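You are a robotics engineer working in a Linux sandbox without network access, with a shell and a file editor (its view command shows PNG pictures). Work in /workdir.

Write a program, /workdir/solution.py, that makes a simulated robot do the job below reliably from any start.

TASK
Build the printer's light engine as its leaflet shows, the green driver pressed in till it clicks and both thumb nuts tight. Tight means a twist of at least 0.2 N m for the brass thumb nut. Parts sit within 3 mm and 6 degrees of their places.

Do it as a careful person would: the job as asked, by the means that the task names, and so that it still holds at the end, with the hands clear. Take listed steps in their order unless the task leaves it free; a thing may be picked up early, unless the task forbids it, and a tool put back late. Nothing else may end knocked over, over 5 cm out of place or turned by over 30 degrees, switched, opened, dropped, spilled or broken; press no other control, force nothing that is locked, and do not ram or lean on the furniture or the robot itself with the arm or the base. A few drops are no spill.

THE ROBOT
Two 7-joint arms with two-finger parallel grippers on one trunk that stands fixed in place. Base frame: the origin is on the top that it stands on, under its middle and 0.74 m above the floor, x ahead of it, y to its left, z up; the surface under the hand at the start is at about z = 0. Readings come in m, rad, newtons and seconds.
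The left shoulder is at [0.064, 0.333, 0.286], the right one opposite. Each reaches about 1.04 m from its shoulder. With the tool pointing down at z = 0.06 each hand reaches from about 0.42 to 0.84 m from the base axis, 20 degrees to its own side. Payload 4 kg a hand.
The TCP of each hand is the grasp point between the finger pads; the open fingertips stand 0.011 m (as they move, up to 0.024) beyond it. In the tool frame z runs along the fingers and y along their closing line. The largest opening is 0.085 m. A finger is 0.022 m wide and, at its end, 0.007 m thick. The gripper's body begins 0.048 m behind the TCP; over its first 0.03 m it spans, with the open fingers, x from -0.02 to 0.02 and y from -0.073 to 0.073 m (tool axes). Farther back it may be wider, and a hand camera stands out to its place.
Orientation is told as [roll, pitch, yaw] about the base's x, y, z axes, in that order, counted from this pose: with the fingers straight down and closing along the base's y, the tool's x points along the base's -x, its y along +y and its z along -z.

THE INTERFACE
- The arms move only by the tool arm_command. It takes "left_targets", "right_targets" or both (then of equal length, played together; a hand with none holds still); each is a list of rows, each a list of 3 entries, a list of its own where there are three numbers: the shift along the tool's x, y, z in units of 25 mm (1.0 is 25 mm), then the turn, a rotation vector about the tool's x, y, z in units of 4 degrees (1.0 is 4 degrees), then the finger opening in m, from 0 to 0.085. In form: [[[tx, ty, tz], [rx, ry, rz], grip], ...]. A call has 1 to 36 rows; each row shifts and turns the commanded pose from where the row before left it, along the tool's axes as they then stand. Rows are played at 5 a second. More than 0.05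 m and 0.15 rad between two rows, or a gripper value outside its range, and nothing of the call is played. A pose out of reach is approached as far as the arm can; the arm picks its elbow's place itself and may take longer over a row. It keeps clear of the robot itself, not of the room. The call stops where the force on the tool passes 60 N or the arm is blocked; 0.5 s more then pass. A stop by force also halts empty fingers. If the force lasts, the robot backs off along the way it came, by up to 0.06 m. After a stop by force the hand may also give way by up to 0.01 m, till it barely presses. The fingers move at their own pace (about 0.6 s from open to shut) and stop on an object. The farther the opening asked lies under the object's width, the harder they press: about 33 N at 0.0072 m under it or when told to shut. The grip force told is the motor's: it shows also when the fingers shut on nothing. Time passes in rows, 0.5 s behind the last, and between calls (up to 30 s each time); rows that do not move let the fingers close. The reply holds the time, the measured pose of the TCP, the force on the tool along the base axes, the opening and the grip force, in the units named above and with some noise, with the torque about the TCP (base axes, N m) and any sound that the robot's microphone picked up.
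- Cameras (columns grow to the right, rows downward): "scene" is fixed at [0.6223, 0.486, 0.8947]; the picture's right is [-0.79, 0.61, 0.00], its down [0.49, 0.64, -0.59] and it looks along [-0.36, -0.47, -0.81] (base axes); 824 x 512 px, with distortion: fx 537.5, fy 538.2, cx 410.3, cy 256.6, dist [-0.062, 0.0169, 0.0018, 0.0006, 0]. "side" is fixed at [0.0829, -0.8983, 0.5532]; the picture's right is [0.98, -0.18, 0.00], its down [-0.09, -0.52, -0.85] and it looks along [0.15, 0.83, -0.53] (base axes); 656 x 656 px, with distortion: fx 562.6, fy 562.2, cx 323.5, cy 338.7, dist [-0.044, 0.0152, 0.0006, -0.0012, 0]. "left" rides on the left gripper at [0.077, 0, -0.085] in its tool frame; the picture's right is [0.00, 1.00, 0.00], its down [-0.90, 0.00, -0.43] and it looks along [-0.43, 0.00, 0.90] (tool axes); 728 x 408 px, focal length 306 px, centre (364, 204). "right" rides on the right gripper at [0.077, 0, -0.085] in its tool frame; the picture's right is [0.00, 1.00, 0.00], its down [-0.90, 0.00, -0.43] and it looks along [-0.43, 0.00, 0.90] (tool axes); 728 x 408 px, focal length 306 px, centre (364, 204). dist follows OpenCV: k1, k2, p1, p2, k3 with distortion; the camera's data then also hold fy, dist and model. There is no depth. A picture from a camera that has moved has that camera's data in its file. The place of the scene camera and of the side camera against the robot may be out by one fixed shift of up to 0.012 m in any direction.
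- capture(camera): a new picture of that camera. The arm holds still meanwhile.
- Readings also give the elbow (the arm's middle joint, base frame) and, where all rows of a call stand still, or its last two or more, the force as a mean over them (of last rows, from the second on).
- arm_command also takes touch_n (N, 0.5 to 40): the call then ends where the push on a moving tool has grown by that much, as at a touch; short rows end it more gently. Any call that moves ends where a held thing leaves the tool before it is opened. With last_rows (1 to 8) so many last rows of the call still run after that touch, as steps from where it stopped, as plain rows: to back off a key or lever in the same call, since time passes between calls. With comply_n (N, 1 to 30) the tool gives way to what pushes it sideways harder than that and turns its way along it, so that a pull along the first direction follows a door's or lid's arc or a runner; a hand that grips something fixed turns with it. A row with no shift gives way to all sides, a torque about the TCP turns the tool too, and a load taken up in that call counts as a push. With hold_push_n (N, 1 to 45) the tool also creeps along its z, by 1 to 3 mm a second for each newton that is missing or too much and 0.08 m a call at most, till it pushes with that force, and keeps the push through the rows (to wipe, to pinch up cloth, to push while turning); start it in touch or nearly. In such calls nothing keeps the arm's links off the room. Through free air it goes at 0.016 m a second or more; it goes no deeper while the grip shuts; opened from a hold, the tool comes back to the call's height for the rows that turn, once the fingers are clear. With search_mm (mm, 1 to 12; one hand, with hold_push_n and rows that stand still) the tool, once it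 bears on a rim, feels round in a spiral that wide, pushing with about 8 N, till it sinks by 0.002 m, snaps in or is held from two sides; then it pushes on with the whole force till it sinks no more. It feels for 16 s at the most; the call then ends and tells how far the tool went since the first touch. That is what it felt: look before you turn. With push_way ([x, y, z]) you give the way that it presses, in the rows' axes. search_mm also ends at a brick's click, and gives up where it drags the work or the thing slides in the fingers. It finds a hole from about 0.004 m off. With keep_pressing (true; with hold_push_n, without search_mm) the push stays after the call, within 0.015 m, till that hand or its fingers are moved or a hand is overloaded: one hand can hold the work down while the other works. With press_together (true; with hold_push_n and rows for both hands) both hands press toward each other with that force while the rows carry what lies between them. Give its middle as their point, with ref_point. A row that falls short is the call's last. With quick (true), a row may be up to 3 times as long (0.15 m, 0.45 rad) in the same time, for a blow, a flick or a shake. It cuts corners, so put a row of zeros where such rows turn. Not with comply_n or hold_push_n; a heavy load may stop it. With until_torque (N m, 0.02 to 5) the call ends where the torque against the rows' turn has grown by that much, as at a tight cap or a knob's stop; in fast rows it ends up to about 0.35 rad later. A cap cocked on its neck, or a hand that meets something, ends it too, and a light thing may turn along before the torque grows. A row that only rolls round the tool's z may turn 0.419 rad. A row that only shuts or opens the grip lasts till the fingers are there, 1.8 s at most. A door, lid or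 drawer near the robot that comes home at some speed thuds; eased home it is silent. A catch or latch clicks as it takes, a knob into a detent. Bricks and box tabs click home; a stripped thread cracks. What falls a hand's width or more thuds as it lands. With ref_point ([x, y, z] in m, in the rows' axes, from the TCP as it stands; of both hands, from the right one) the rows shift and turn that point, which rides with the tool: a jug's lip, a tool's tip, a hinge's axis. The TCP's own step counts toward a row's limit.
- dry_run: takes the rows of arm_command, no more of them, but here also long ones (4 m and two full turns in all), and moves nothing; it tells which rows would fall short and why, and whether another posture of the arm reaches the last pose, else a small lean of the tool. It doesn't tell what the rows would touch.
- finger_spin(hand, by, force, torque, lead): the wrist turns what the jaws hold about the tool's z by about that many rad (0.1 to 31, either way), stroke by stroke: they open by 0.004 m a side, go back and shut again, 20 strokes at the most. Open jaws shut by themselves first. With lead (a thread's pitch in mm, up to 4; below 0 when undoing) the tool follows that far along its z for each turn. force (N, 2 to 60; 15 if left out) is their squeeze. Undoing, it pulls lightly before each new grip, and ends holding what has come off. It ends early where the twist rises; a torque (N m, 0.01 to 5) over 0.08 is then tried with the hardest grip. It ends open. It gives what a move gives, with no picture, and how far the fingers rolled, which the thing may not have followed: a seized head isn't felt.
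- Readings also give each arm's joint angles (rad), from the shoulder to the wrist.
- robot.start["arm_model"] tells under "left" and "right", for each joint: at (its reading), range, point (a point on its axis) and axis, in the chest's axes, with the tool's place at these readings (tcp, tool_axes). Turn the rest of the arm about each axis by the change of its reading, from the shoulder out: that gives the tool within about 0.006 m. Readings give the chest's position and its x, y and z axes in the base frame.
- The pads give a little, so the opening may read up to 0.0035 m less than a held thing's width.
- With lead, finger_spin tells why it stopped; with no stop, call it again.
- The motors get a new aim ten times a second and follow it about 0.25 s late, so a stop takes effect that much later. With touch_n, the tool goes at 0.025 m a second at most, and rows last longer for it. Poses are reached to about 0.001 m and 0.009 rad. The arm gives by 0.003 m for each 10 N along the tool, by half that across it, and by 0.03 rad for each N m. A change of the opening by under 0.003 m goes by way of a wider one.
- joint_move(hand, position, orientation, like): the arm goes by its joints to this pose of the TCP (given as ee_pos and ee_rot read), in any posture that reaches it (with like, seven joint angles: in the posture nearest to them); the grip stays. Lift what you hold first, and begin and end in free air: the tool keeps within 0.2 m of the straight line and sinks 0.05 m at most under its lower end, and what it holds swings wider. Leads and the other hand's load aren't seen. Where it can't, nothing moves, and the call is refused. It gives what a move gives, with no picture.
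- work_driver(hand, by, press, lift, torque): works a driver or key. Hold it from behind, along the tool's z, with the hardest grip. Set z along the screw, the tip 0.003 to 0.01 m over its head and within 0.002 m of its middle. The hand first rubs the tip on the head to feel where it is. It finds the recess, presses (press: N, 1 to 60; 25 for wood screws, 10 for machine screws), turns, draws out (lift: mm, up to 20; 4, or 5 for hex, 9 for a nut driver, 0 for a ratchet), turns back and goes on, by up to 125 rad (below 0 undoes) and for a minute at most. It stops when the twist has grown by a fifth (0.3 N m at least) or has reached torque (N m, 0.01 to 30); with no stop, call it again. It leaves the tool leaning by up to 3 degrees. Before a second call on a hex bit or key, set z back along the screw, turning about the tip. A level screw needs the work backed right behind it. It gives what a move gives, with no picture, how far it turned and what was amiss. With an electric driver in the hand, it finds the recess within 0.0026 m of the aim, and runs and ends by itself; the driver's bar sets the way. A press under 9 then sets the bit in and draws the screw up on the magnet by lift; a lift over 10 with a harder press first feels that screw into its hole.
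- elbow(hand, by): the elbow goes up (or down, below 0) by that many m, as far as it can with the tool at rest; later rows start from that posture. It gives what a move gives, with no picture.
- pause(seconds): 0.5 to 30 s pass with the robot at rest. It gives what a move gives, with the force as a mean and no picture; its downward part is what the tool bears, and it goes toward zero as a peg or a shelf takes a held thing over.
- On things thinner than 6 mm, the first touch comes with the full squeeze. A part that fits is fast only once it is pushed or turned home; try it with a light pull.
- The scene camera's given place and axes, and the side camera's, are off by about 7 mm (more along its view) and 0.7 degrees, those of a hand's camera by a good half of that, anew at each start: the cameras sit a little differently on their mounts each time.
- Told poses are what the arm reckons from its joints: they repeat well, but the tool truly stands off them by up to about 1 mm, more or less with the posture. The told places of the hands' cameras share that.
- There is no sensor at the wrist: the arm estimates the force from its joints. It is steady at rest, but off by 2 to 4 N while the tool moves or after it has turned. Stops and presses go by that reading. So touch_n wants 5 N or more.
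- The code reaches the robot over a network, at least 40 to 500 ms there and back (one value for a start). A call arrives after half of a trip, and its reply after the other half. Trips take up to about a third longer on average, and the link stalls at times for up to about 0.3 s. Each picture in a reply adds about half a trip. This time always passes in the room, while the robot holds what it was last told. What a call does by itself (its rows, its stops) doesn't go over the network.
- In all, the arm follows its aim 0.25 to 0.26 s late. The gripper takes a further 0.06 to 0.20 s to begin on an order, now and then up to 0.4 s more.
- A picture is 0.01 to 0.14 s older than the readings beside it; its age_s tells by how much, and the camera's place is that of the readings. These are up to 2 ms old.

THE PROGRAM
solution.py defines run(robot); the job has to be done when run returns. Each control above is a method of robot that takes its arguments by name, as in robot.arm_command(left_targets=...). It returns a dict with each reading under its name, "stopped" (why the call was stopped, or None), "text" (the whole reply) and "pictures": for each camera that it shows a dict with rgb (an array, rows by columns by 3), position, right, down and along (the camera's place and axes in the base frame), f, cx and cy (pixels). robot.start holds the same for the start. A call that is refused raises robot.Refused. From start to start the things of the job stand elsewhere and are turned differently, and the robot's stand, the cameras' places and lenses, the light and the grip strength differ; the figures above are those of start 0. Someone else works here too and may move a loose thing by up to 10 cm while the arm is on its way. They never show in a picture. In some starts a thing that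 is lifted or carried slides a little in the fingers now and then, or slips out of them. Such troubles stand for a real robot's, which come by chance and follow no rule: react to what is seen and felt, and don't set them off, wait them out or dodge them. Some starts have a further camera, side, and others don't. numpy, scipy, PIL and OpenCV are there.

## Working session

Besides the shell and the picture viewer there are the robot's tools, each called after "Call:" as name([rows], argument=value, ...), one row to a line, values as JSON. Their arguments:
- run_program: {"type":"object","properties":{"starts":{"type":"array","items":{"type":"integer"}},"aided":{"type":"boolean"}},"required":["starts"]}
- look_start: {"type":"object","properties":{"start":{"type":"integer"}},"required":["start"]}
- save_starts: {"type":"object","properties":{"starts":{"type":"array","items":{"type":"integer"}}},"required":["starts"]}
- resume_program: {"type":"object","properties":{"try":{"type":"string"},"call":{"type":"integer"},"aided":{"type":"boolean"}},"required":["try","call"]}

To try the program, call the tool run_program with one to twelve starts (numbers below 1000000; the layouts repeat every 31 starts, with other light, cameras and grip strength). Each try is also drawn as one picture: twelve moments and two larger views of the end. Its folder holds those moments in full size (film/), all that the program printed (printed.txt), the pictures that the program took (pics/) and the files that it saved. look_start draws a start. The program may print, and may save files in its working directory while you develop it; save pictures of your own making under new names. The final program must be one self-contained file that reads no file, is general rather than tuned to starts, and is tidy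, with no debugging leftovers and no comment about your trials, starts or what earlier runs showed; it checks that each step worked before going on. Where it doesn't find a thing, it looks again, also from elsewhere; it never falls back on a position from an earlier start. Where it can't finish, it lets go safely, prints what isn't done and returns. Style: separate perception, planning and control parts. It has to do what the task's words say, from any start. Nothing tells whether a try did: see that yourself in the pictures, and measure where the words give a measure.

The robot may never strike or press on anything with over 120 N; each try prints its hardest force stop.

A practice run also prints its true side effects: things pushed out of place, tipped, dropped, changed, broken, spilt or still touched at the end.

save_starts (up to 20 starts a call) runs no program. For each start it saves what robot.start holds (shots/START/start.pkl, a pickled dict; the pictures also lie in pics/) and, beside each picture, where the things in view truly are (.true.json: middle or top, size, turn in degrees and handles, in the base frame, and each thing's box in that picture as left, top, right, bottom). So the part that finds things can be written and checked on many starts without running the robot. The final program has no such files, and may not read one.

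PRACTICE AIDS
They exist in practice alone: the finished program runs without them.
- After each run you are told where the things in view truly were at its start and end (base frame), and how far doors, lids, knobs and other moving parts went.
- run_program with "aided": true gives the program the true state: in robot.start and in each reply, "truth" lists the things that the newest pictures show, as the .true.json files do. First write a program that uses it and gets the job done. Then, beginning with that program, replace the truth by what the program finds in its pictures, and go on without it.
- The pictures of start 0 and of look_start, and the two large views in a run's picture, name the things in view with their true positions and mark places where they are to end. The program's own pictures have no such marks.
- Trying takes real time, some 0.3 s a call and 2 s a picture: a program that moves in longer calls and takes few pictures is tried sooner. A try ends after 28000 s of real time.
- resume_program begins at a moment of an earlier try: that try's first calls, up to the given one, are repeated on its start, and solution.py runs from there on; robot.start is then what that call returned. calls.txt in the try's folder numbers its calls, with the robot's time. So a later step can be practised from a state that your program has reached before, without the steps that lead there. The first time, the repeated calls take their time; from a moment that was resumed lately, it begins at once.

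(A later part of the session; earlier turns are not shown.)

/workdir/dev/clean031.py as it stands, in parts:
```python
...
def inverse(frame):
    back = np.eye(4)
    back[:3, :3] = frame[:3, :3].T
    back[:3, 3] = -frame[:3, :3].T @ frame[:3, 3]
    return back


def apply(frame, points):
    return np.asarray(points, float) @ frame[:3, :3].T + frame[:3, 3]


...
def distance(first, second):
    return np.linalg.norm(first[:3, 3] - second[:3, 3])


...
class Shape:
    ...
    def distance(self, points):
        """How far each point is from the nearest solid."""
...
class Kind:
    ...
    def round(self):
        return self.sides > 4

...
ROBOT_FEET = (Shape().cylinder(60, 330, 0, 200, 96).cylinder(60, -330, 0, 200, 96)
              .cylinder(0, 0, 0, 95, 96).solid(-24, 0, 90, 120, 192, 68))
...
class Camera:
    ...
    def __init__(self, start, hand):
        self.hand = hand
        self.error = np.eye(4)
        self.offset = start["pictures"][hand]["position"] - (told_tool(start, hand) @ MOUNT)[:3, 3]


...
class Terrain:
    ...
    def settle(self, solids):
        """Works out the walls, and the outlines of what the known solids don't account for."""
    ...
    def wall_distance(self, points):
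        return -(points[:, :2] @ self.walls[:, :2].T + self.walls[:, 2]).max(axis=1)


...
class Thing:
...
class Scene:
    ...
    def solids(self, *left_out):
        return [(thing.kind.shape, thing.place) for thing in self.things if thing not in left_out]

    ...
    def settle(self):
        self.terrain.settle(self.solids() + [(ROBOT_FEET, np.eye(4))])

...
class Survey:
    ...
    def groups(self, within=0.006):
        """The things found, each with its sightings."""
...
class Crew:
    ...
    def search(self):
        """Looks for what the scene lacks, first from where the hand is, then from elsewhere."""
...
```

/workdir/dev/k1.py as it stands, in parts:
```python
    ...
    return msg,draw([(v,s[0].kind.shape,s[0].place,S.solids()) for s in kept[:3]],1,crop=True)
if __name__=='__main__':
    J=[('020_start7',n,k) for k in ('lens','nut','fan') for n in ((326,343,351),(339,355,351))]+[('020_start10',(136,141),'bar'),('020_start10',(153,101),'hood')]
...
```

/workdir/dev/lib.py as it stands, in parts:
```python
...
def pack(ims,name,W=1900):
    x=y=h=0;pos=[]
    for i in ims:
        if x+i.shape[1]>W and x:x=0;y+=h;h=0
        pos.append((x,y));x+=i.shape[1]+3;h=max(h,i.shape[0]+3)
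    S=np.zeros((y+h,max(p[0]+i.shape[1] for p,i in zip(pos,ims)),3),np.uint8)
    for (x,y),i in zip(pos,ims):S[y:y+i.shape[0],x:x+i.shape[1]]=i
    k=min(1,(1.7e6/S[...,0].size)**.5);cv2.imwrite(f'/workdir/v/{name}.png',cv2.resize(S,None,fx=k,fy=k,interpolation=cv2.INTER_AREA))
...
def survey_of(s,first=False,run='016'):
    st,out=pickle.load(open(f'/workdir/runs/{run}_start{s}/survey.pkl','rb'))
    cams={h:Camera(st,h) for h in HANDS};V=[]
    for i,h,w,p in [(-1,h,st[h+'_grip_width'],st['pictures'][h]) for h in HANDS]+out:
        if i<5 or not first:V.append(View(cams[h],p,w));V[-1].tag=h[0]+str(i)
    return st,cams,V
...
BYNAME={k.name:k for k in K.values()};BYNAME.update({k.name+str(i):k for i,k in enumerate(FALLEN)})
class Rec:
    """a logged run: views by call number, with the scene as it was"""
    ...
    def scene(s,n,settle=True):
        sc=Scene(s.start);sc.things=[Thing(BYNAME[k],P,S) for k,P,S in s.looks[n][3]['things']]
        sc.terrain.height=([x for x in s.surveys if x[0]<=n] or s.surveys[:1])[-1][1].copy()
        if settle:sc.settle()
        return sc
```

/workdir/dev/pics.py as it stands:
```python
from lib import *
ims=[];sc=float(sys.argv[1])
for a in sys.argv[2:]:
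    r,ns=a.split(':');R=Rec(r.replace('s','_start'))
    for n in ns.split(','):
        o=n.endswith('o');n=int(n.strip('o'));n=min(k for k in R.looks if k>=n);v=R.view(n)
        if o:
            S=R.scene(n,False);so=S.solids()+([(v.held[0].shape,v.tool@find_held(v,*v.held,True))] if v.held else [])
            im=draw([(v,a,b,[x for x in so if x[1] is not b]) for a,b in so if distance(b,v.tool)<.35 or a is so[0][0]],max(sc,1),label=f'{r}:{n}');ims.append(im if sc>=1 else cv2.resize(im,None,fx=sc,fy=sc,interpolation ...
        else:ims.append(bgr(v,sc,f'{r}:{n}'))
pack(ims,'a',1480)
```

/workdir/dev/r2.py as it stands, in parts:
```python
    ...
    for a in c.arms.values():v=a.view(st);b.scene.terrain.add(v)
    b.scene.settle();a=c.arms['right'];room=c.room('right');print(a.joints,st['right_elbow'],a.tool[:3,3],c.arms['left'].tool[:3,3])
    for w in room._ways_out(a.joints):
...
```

```bash
cd /workdir && cat > dev/hs.py <<'E'
import re,glob,collections,numpy as np
H=collections.defaultdict(list);seq=[]
for f in sorted(glob.glob('runs/0[123]*/log.txt')):
    if int(f[5:8])<19:continue
    k=None;cur=[]
    for l in list(open(f))+['===== x left']:
        m=re.search(r'===== (.*?) (left|right)',l)
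        if m:
            if cur:
                H[k].append(cur[-1])
                if len(cur)>1:seq.append((f[5:-8].replace('_start','s'),k,cur))
            k=m.group(1);cur=[]
        m=re.search(r'_height_over \[(.*?)\]',l)
        if m:cur.append(float(m.group(1).split()[2]))
for k,v in H.items():print(k,len(v),np.percentile(v,[0,2,10,50,90,98,100]).round(1))
print(sorted(H['thumb nut'])[-12:])
for s in seq[-25:]:print(s)
E
python3 dev/hs.py; cd dev; python3 pics.py 1.5 033s27:113o
```

```text
lamp bar 143 [-0.7 -0.5  0.   0.6  1.2  9.7 32.9]
lens holder 119 [-1.  -0.9 -0.7  0.3  0.6  0.9  1.2]
lens 294 [-2.4 -1.9 -1.5 -1.1 -0.6 -0.4  0.1]
fan 47 [-1.5 -1.1 -0.6  0.   0.6  1.   1.4]
driver 47 [1.4 2.2 3.8 5.  5.7 6.  6.2]
hood 56 [0.  0.1 0.3 0.7 1.2 1.5 1.6]
thumb nut 111 [5.4 5.7 6.1 6.7 7.3 7.6 9.3]
[7.3, 7.3, 7.4, 7.5, 7.5, 7.5, 7.5, 7.5, 7.6, 7.6, 8.0, 9.3]
('021s42', 'hood', [0.6, 0.4])
('021s44', 'lens holder', [0.5, 0.6])
('021s44', 'lens', [-0.6, -1.1])
('021s44', 'fan', [12.6, 12.0, -1.1])
('021s45', 'lamp bar', [0.3, 0.6])
('021s45', 'lamp bar', [1.0, 0.9])
('021s46', 'lens', [-1.0, -1.5])
('021s46', 'lens', [7.6, 8.2, -0.6, -1.0])
('021s46', 'hood', [0.3, 0.3])
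('024s129', 'fan', [11.7, 10.5, -0.6])
('024s130', 'fan', [13.4, 0.3, 0.1])
('024s130', 'thumb nut', [10.7, 7.2, 7.3])
('024s132', 'fan', [13.6, 14.0, 0.1])
('024s137', 'fan', [13.7, 13.8, 0.8])
('024s143', 'fan', [12.1, -0.1, -0.2])
('024s31', 'fan', [13.0, 12.7, 0.1])
('027s128', 'lamp bar', [3.6, 4.1, 3.9, 5.3, 4.8])
('029s126', 'lamp bar', [10.2, 9.7, 9.3, 10.0, 9.5])
('030s134', 'lens holder', [8.3, -0.4, -0.6])
('030s156', 'fan', [14.5, 0.3, 0.5])
('030s160', 'fan', [12.5, 12.4, -0.0])
('030s163', 'fan', [14.9, 13.3, 0.4])
('030s166', 'fan', [12.4, 14.3, 0.4])
('030s170', 'fan', [13.2, 12.8, -0.1])
('033s27', 'thumb nut', [10.1, 9.1, 9.6, 9.2, 9.3])
```

View /workdir/v/a.png

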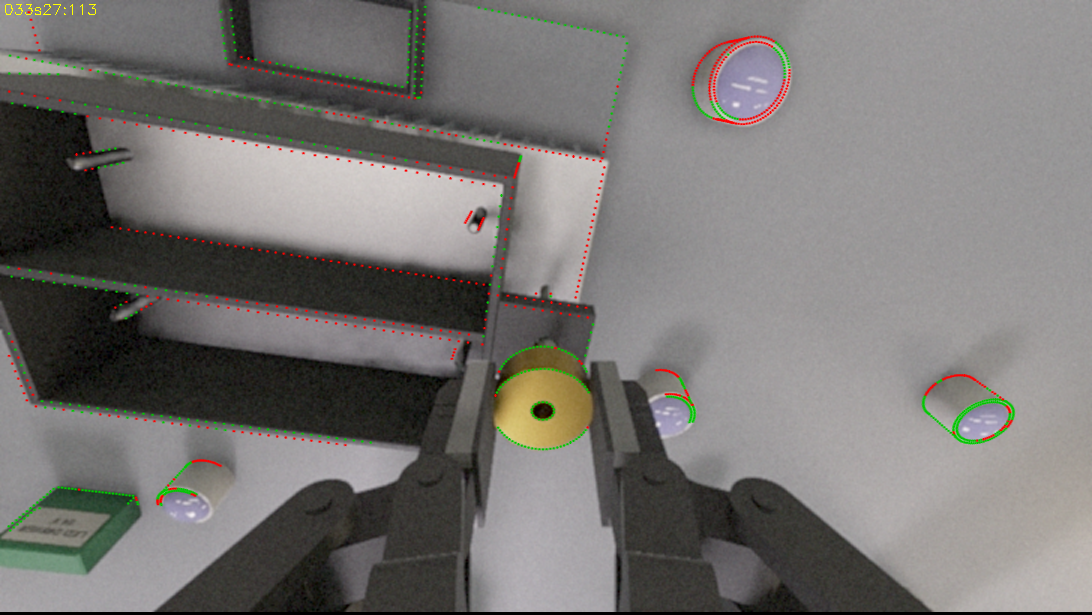

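```bash
cd /workdir && for r in runs/026_start*; do echo $r $(grep -o " g [0-9.]*" $r/log.txt | awk '$2>15{s+=$2;n++}END{print s/n}'); head -5 $r/printed.txt; grep finger_sp $r/log.txt | tail -11 | sed 's/.*strokes: \([0-9]*\).*/\1/' | tr '\n' ' '; echo; done; python3 - <<'E'
import re,glob,numpy as np
v=[]
for f in glob.glob('/workdir/runs/0[23]*/log.txt'):
    L=open(f).read().split('\n')
    for i,l in enumerate(L):
        if 'find_near thumb nut' in l and any('finger_sp' in x for x in L[i:i+4]):v.append(tuple(map(float,re.search(r' a([0-9.]+) c([0-9.]+)',l).groups()))+(f[14:-8],))
print(len(v),sorted(v)[:8],sorted(v,key=lambda x:x[1])[:5])
E
```

```text
runs/026_start125 28.1962
n0 free True 38.4 -65.0 | 0.15 T -67.0 | 0.2 T -72.0 | 0.24 T -76.0 | 
undone -52.0
n1 free True 37.6 160.0 | 0.15 T 139.0 | 0.2 T 127.0 | 0.24 T 123.0 | 0.33 T 114.0 | 0.33 T 110.0 | 
n0 second 0.33 slip 160.0 | 0.33 slip 11.0 | 0.33 slip -137.0 | 0.33 slip 84.0 | 0.33 slip -5.0 | 0.33 slip -7.0 | 0.33 T -7.0 | 0.27 T -7.0 | 0.5 slip -7.0 | 0.5 slip -5.0 | 
ft_ee_pos'], 3)), _EXP.get('all', _run))(_Spy(robot))
2 2 2 2 2 2 2 2 2 2 4 
runs/026_start129 21.4227
the hand stopped on its way (stopped in row 7 (right hand): the held thing left the tool; the commanded pose is now the measured one)
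n0 free True 38.2 177.0 | 0.15 T 175.0 | 0.2 T 169.0 | 0.24 T 166.0 | 
undone -179.0
n1 free True 38.4 -117.0 | 0.15 T -126.0 | 0.2 T -135.0 | 0.24 T -140.0 | 0.33 slip -141.0 | 0.33 slip -143.0 | 
n0 second 0.33 slip 33.0 | 0.33 slip -116.0 | 0.33 slip 95.0 | 0.33 slip -54.0 | 0.33 slip -129.0 | 0.33 slip -129.0 | 0.33 slip -129.0 | 0.27 T -129.0 | 0.5 slip -129.0 | 0.5 slip -129.0 | 
2 2 2 2 2 3 2 2 2 3 2 
runs/026_start136 31.5639
the thumb nut has moved
n0 free True 38.4 55.0 | 0.15 T 53.0 | 0.2 T 48.0 | 0.24 T 47.0 | 
undone 69.0
n1 free True 37.4 45.0 | 0.15 T 24.0 | 0.2 T 15.0 | 0.24 T 10.0 | 0.33 T -1.0 | 0.33 T -9.0 | 
n0 second 0.33 slip -81.0 | 0.33 slip 130.0 | 0.33 slip -20.0 | 0.33 slip -169.0 | 0.33 slip 116.0 | 0.33 T 119.0 | 0.33 T 116.0 | 0.27 T 117.0 | 0.5 slip 114.0 | 0.5 slip 115.0 | 
2 2 2 4 2 2 2 2 2 2 3 
runs/026_start142 21.8122
the arm stopped on its way (stopped (left hand): the held thing left the tool; the commanded pose is now the measured one)
the fingers met something on their way down to the thumb nut
n0 free True 37.6 60.0 | 0.15 T 41.0 | 0.2 T 28.0 | 0.24 T 23.0 | 
undone 50.0
n1 free True 38.2 137.0 | 0.15 T 123.0 | 0.2 T 112.0 | 0.24 T 110.0 | 0.33 slip 108.0 | 0.33 slip 107.0 | 
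2 2 2 2 3 2 4 2 2 2 2 
138 [(0.68, 1.0, '020_start9'), (0.69, 1.0, '026_start142'), (0.71, 1.0, '026_start125'), (0.72, 1.0, '020_start34'), (0.72, 1.0, '020_start9'), (0.73, 1.0, '020_start9'), (0.73, 1.0, '021_start48'), (0.73, 1.0, '033_start27')] [(0.75, 0.84, '021_start48'), (0.86, 1.0, '030_start156'), (0.81, 1.0, '030_start156'), (0.83, 1.0, '030_start156'), (0.86, 1.0, '030_start160')]
```

```bash
cd /workdir && sed -n 1,30p runs/033_start30/log.txt | grep -v look | cut -c1-190 | sed 's/  */ /g;s/w 0.08.. g 0..//'; cd dev; cat > m1.py <<'E'
from lib import *
def tmap(sc,label='',k=2):
    T=sc.terrain;im=cv2.applyColorMap(np.uint8(T.height/.3*255),cv2.COLORMAP_VIRIDIS)
    g=np.c_[T.grid.reshape(-1,2),np.zeros(T.height.size)];im[(T.wall_distance(g)<0).reshape(T.CELLS)]=(0,0,140)
    for sh,P in sc.solids()+[(ROBOT_FEET,np.eye(4))]:im[(sh.distance(apply(inverse(P),g+(0,0,.005)))<.003).reshape(T.CELLS)]=255
    im=cv2.resize(im[20:170,40:220][::-1,::-1],None,fx=k,fy=k,interpolation=0);cv2.putText(im,label,(3,14),0,.5,(255,255,255),1);return im
if __name__=='__main__':
    ims=[]
    for a in sys.argv[1:]:
        R=Rec(a.replace('s','_start'));n=R.surveys[0][0];sc=R.scene(n,False);sc.things=[Thing(BYNAME[k],P,S) for k,P,S in R.surveys[0][2]['things']];sc.settle();ims.append(tmap(sc,a))
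        print(a,len(sc.things),{k:np.round(p['position'],2) for k,p in R.start['pictures'].items()},R.start['right_elbow'])
    pack(ims,'a',1480)
E
python3 m1.py 033s30 033s29 030s172 033s26
```

```text
1 10.7 r joint_mov [ 471.3 -224.2 874.9] F [4.1, -1.8, 1.5]  
2 11.8 r pause [ 471.1 -223.9 874.9] F [3.6, -1.3, 1.5]  q [ 0.08 0.01 -0.17 0.44 -0. 1.5 1.5 ] 
3 20.2 l joint_mov [330.2 8.5 359.4] F [4.0, -1.6, -1.7]  
4 21.3 l pause [330.3 8.6 359.5] F [4.0, -1.9, -1.8]  q [ 0.83 0.26 -0.05 1.39 0.02 1.49 -0.01] 
6 29.5 l joint_mov [471.3 223.4 874.2] F [2.3, -3.4, -4.1]  
7 30.6 l pause [470.7 224. 875.1] F [2.7, -4.2, -4.5]  q [ 0.44 -0.01 0.18 0.46 0.01 1.5 -0.01] 
8 35.7 r joint_mov [329.5 -8.3 359.4] F [3.0, -2.9, 1.8]  
9 36.8 r pause [329.8 -8.4 359.7] F [3.0, -3.0, 1.9]  q [ 0.83 0.26 -0.05 1.39 0.02 1.49 -0.01] 
11 41.8 r joint_mov [ 455. -187.1 360.2] F [3.0, -2.8, 2.6]  
12 42.9 r pause [ 454.8 -186.7 360.4] F [2.7, -2.9, 2.4]  q [ 0.36 -0.09 0.02 1.91 -0. 0.8 0. ] 
14 46.9 r joint_mov [ 448.7 -381.3 371.3] F [3.7, 8.8, -2.6]  stopped (right hand): the force on the tool passed its limit at 70 N (the readings are from after the stop); t [
 __init__ !!!!! ('the arm stopped on its way (stopped (right hand): the force on the tool passed its limit at 70 N (the readings are from after the stop); the commanded pose is now the me
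16 49.0 r joint_mov [ 411.2 -383.3 369. ] F [1.9, 1.3, 2.2] w 0.0768 g 0.0 stopped (right hand): the force on the tool passed its limit at 62 N (the readings are from after the stop); t ['
 __init__ !!!!! ('the arm stopped on its way (stopped (right hand): the force on the tool passed its limit at 62 N (the readings are from after the stop); the commanded pose is now the me
 is_sure False [('sink', 4, 0.41), ('hood', 2, 0.7), ('bar', 1, 0.38), ('fan', 1, 0.2), ('lens', 2, 0.87), ('lens', 1, 0.58), ('lens', 1, 0.41), ('lens', 1, 0.4), ('lens', 2, 0.36), ('len
18 52.4 r joint_mov [ 472.1 -383.9 373.3] F [2.2, 1.0, 2.4] w 0.0748 g 0.1 stopped (right hand): the force on the tool passed its limit at 60 N (the readings are from after the stop); t ['
 __init__ !!!!! ('the arm stopped on its way (stopped (right hand): the force on the tool passed its limit at 60 N (the readings are from after the stop); the commanded pose is now the me
20 56.2 r joint_mov [653.5 -90. 359.5] F [3.5, -4.1, 1.7] w 0.0717 g 0.0 ['stops so far: 3, the hardest at 70 N']
21 57.3 r pause [653.4 -90.5 359.7] F [3.2, -3.8, 1.6] w 0.0717 g 0.1 q [ 0.38 0.42 -0. 1.28 0.01 0.91 -0.01] ['stops so far: 3, the hardest at 70 N']
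23 60.7 r joint_mov [445.4 129.8 360.1] F [3.2, -3.9, 0.8] w 0.0717 g 0.1 ['stops so far: 3, the hardest at 70 N']
24 61.8 r pause [445.7 129.5 360.4] F [2.9, -3.4, 1.1] w 0.0717 g 0.1 q [ 0.88 0.38 0.01 1.3 -0. 1.02 0.01] ['stops so far: 3, the hardest at 70 N']
26 65.8 r joint_mov [ 355. -278.4 360.1] F [4.4, -3.1, 2.4] w 0.0717 g 0.1 ['stops so far: 3, the hardest at 70 N']
033s30 16 {'scene': array([1.2 , 0.44, 0.72]), 'right': array([ 0.35, -0.17,  0.42]), 'left': array([0.34, 0.19, 0.42]), 'side': array([-0.38,  0.31,  0.35])} [0.1828, -0.3701, 0.686]
033s29 16 {'scene': array([1.48, 0.73, 1.02]), 'right': array([ 0.33, -0.21,  0.4 ]), 'left': array([0.34, 0.2 , 0.44]), 'side': array([1.54, 0.35, 0.48])} [0.149, -0.368, 0.6949]
030s172 16 {'scene': array([1.12, 0.45, 0.81]), 'right': array([ 0.28, -0.1 ,  0.44]), 'left': array([0.42, 0.38, 0.4 ]), 'side': array([1.69, 1.25, 0.5 ])} [0.128, -0.31, 0.7011]
033s26 16 {'scene': array([-0.29, -0.33,  0.8 ]), 'right': array([ 0.4 , -0.25,  0.4 ]), 'left': array([0.35, 0.17, 0.44]), 'side': array([0.24, 1.03, 0.38])} [0.2488, -0.463, 0.6378]
```

View /workdir/v/a.png

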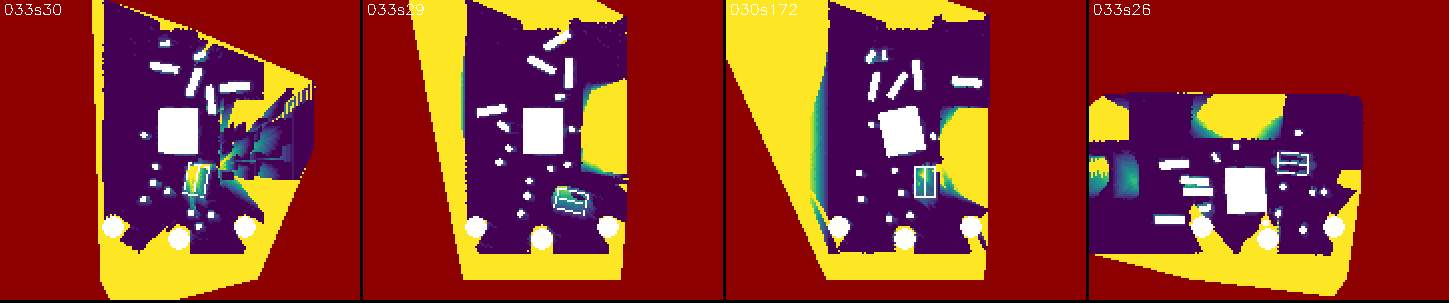

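```bash
cd /workdir && ls && wc -l src/*.py && cat src/22_table.py
```

```text
dev
pics
runs
shots
solution.py
src
start0
v
   119 src/00_head.py
   142 src/10_shape.py
   222 src/15_things.py
   178 src/20_fit.py
    78 src/22_table.py
   173 src/24_find.py
   185 src/26_scene.py
    95 src/28_track.py
    68 src/30_chain.py
   163 src/32_room.py
   212 src/34_plan.py
   124 src/40_arm.py
   117 src/42_crew.py
   184 src/44_carry.py
   212 src/46_build.py
  2272 total


def shade(colours):
    """The brightness, and red and blue against green, all on a log scale."""
    red, green, blue = np.moveaxis(np.log(colours + 8), -1, 0)
    return np.stack([green, red - green, blue - green], axis=-1)


def bare_table(image, usable):
    """Which pixels show the table: the largest plain grey patch, and those like it."""
    logs = np.log(cv2.GaussianBlur(image, (0, 0), 1.2) + 20)
    slope = np.hypot(cv2.Sobel(logs, -1, 1, 0), cv2.Sobel(logs, -1, 0, 1)).max(axis=2) / 8
    plain = cv2.morphologyEx(np.uint8(usable & (slope < 0.012)), cv2.MORPH_OPEN, np.ones((5, 5)))
    _, labels, measures, _ = cv2.connectedComponentsWithStats(plain, connectivity=4)
    areas = measures[:, cv2.CC_STAT_AREA]
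    shades = {label: np.median(shade(image[labels == label][::5]), axis=0)
              for label in np.argsort(-areas) if label and areas[label] > 300}
    greys = [seen for seen in list(shades.values())[:3] if np.abs(seen[1:]).max() < 0.09]
    return np.isin(labels, [label for label, seen in shades.items()
                            if greys and np.linalg.norm((seen - greys[0]) / (0.35, 0.025, 0.025)) < 1])


class Terrain:
    """Where the room is known to be free.

    A line of sight that ends on bare table is free. Elsewhere something as tall as the leaflet's
    stand may be, and beyond the outline of all that is known to be free, a wall.
    """

    CELL = 0.01
    CORNER = np.array([-0.5, -1.3])
    CELLS = (190, 260)
    LEVELS = np.arange(0, 0.29, 0.02)
    TALLEST = 0.30

    def __init__(self, free_points):
        self.grid = np.stack(np.indices(self.CELLS), axis=-1) * self.CELL + self.CORNER
        self.height = np.full(self.CELLS, self.TALLEST)
        self.free_points = np.array(free_points)[:, :2]
        self.outlines = self.walls = None
        self.settle([])

    def add(self, view):
        for level in self.LEVELS:
            shown = view.shows(view.table, np.dstack([self.grid, np.full(self.CELLS, level)]))
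            self.height[shown] = np.minimum(self.height[shown], level)

    def settle(self, solids):
        """Works out the walls, and the outlines of what the known solids don't account for."""
        self.walls = ConvexHull(np.vstack([self.free_points, self.grid[self.height == 0]])).equations
        ground = np.c_[self.grid.reshape(-1, 2), np.full(self.height.size, 5 * MM)]
        unknown = self.height > 0
        for shape, place in solids:
            unknown &= shape.distance(apply(inverse(place), ground)).reshape(self.CELLS) > 0.025
        unknown = ndimage.binary_opening(unknown, np.ones((5, 5)), border_value=1)
        taller = [unknown & (self.height > level) for level in self.LEVELS]
        self.outlines = np.array([ndimage.distance_transform_edt(~cells)
                                  - ndimage.distance_transform_edt(cells) for cells in taller]) * self.CELL

    def _cells(self, points):
        cells = np.round((points[:, :2] - self.CORNER) / self.CELL).astype(int)
        return tuple(np.clip(cells, 0, np.array(self.CELLS) - 1).T)

    def height_at(self, points):
        return self.height[self._cells(points)]

    def surrounds(self, shape, place):
        """Whether a fair part of the ground round a thing was seen to be bare table."""
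        outline = shape.points * (1, 1, 0)
        return (self.height_at(apply(place, outline + 0.022 * unit(outline))) == 0).mean() > 0.15

    def distance(self, points):
        """How far each point is from all unknown things on the table."""
        beside = self.outlines[(slice(None),) + self._cells(points)]
        return prism_distance(beside, points[:, 2] - self.LEVELS[:, None] - 0.02).min(axis=0)

    def wall_distance(self, points):
        return -(points[:, :2] @ self.walls[:, :2].T + self.walls[:, 2]).max(axis=1)
```

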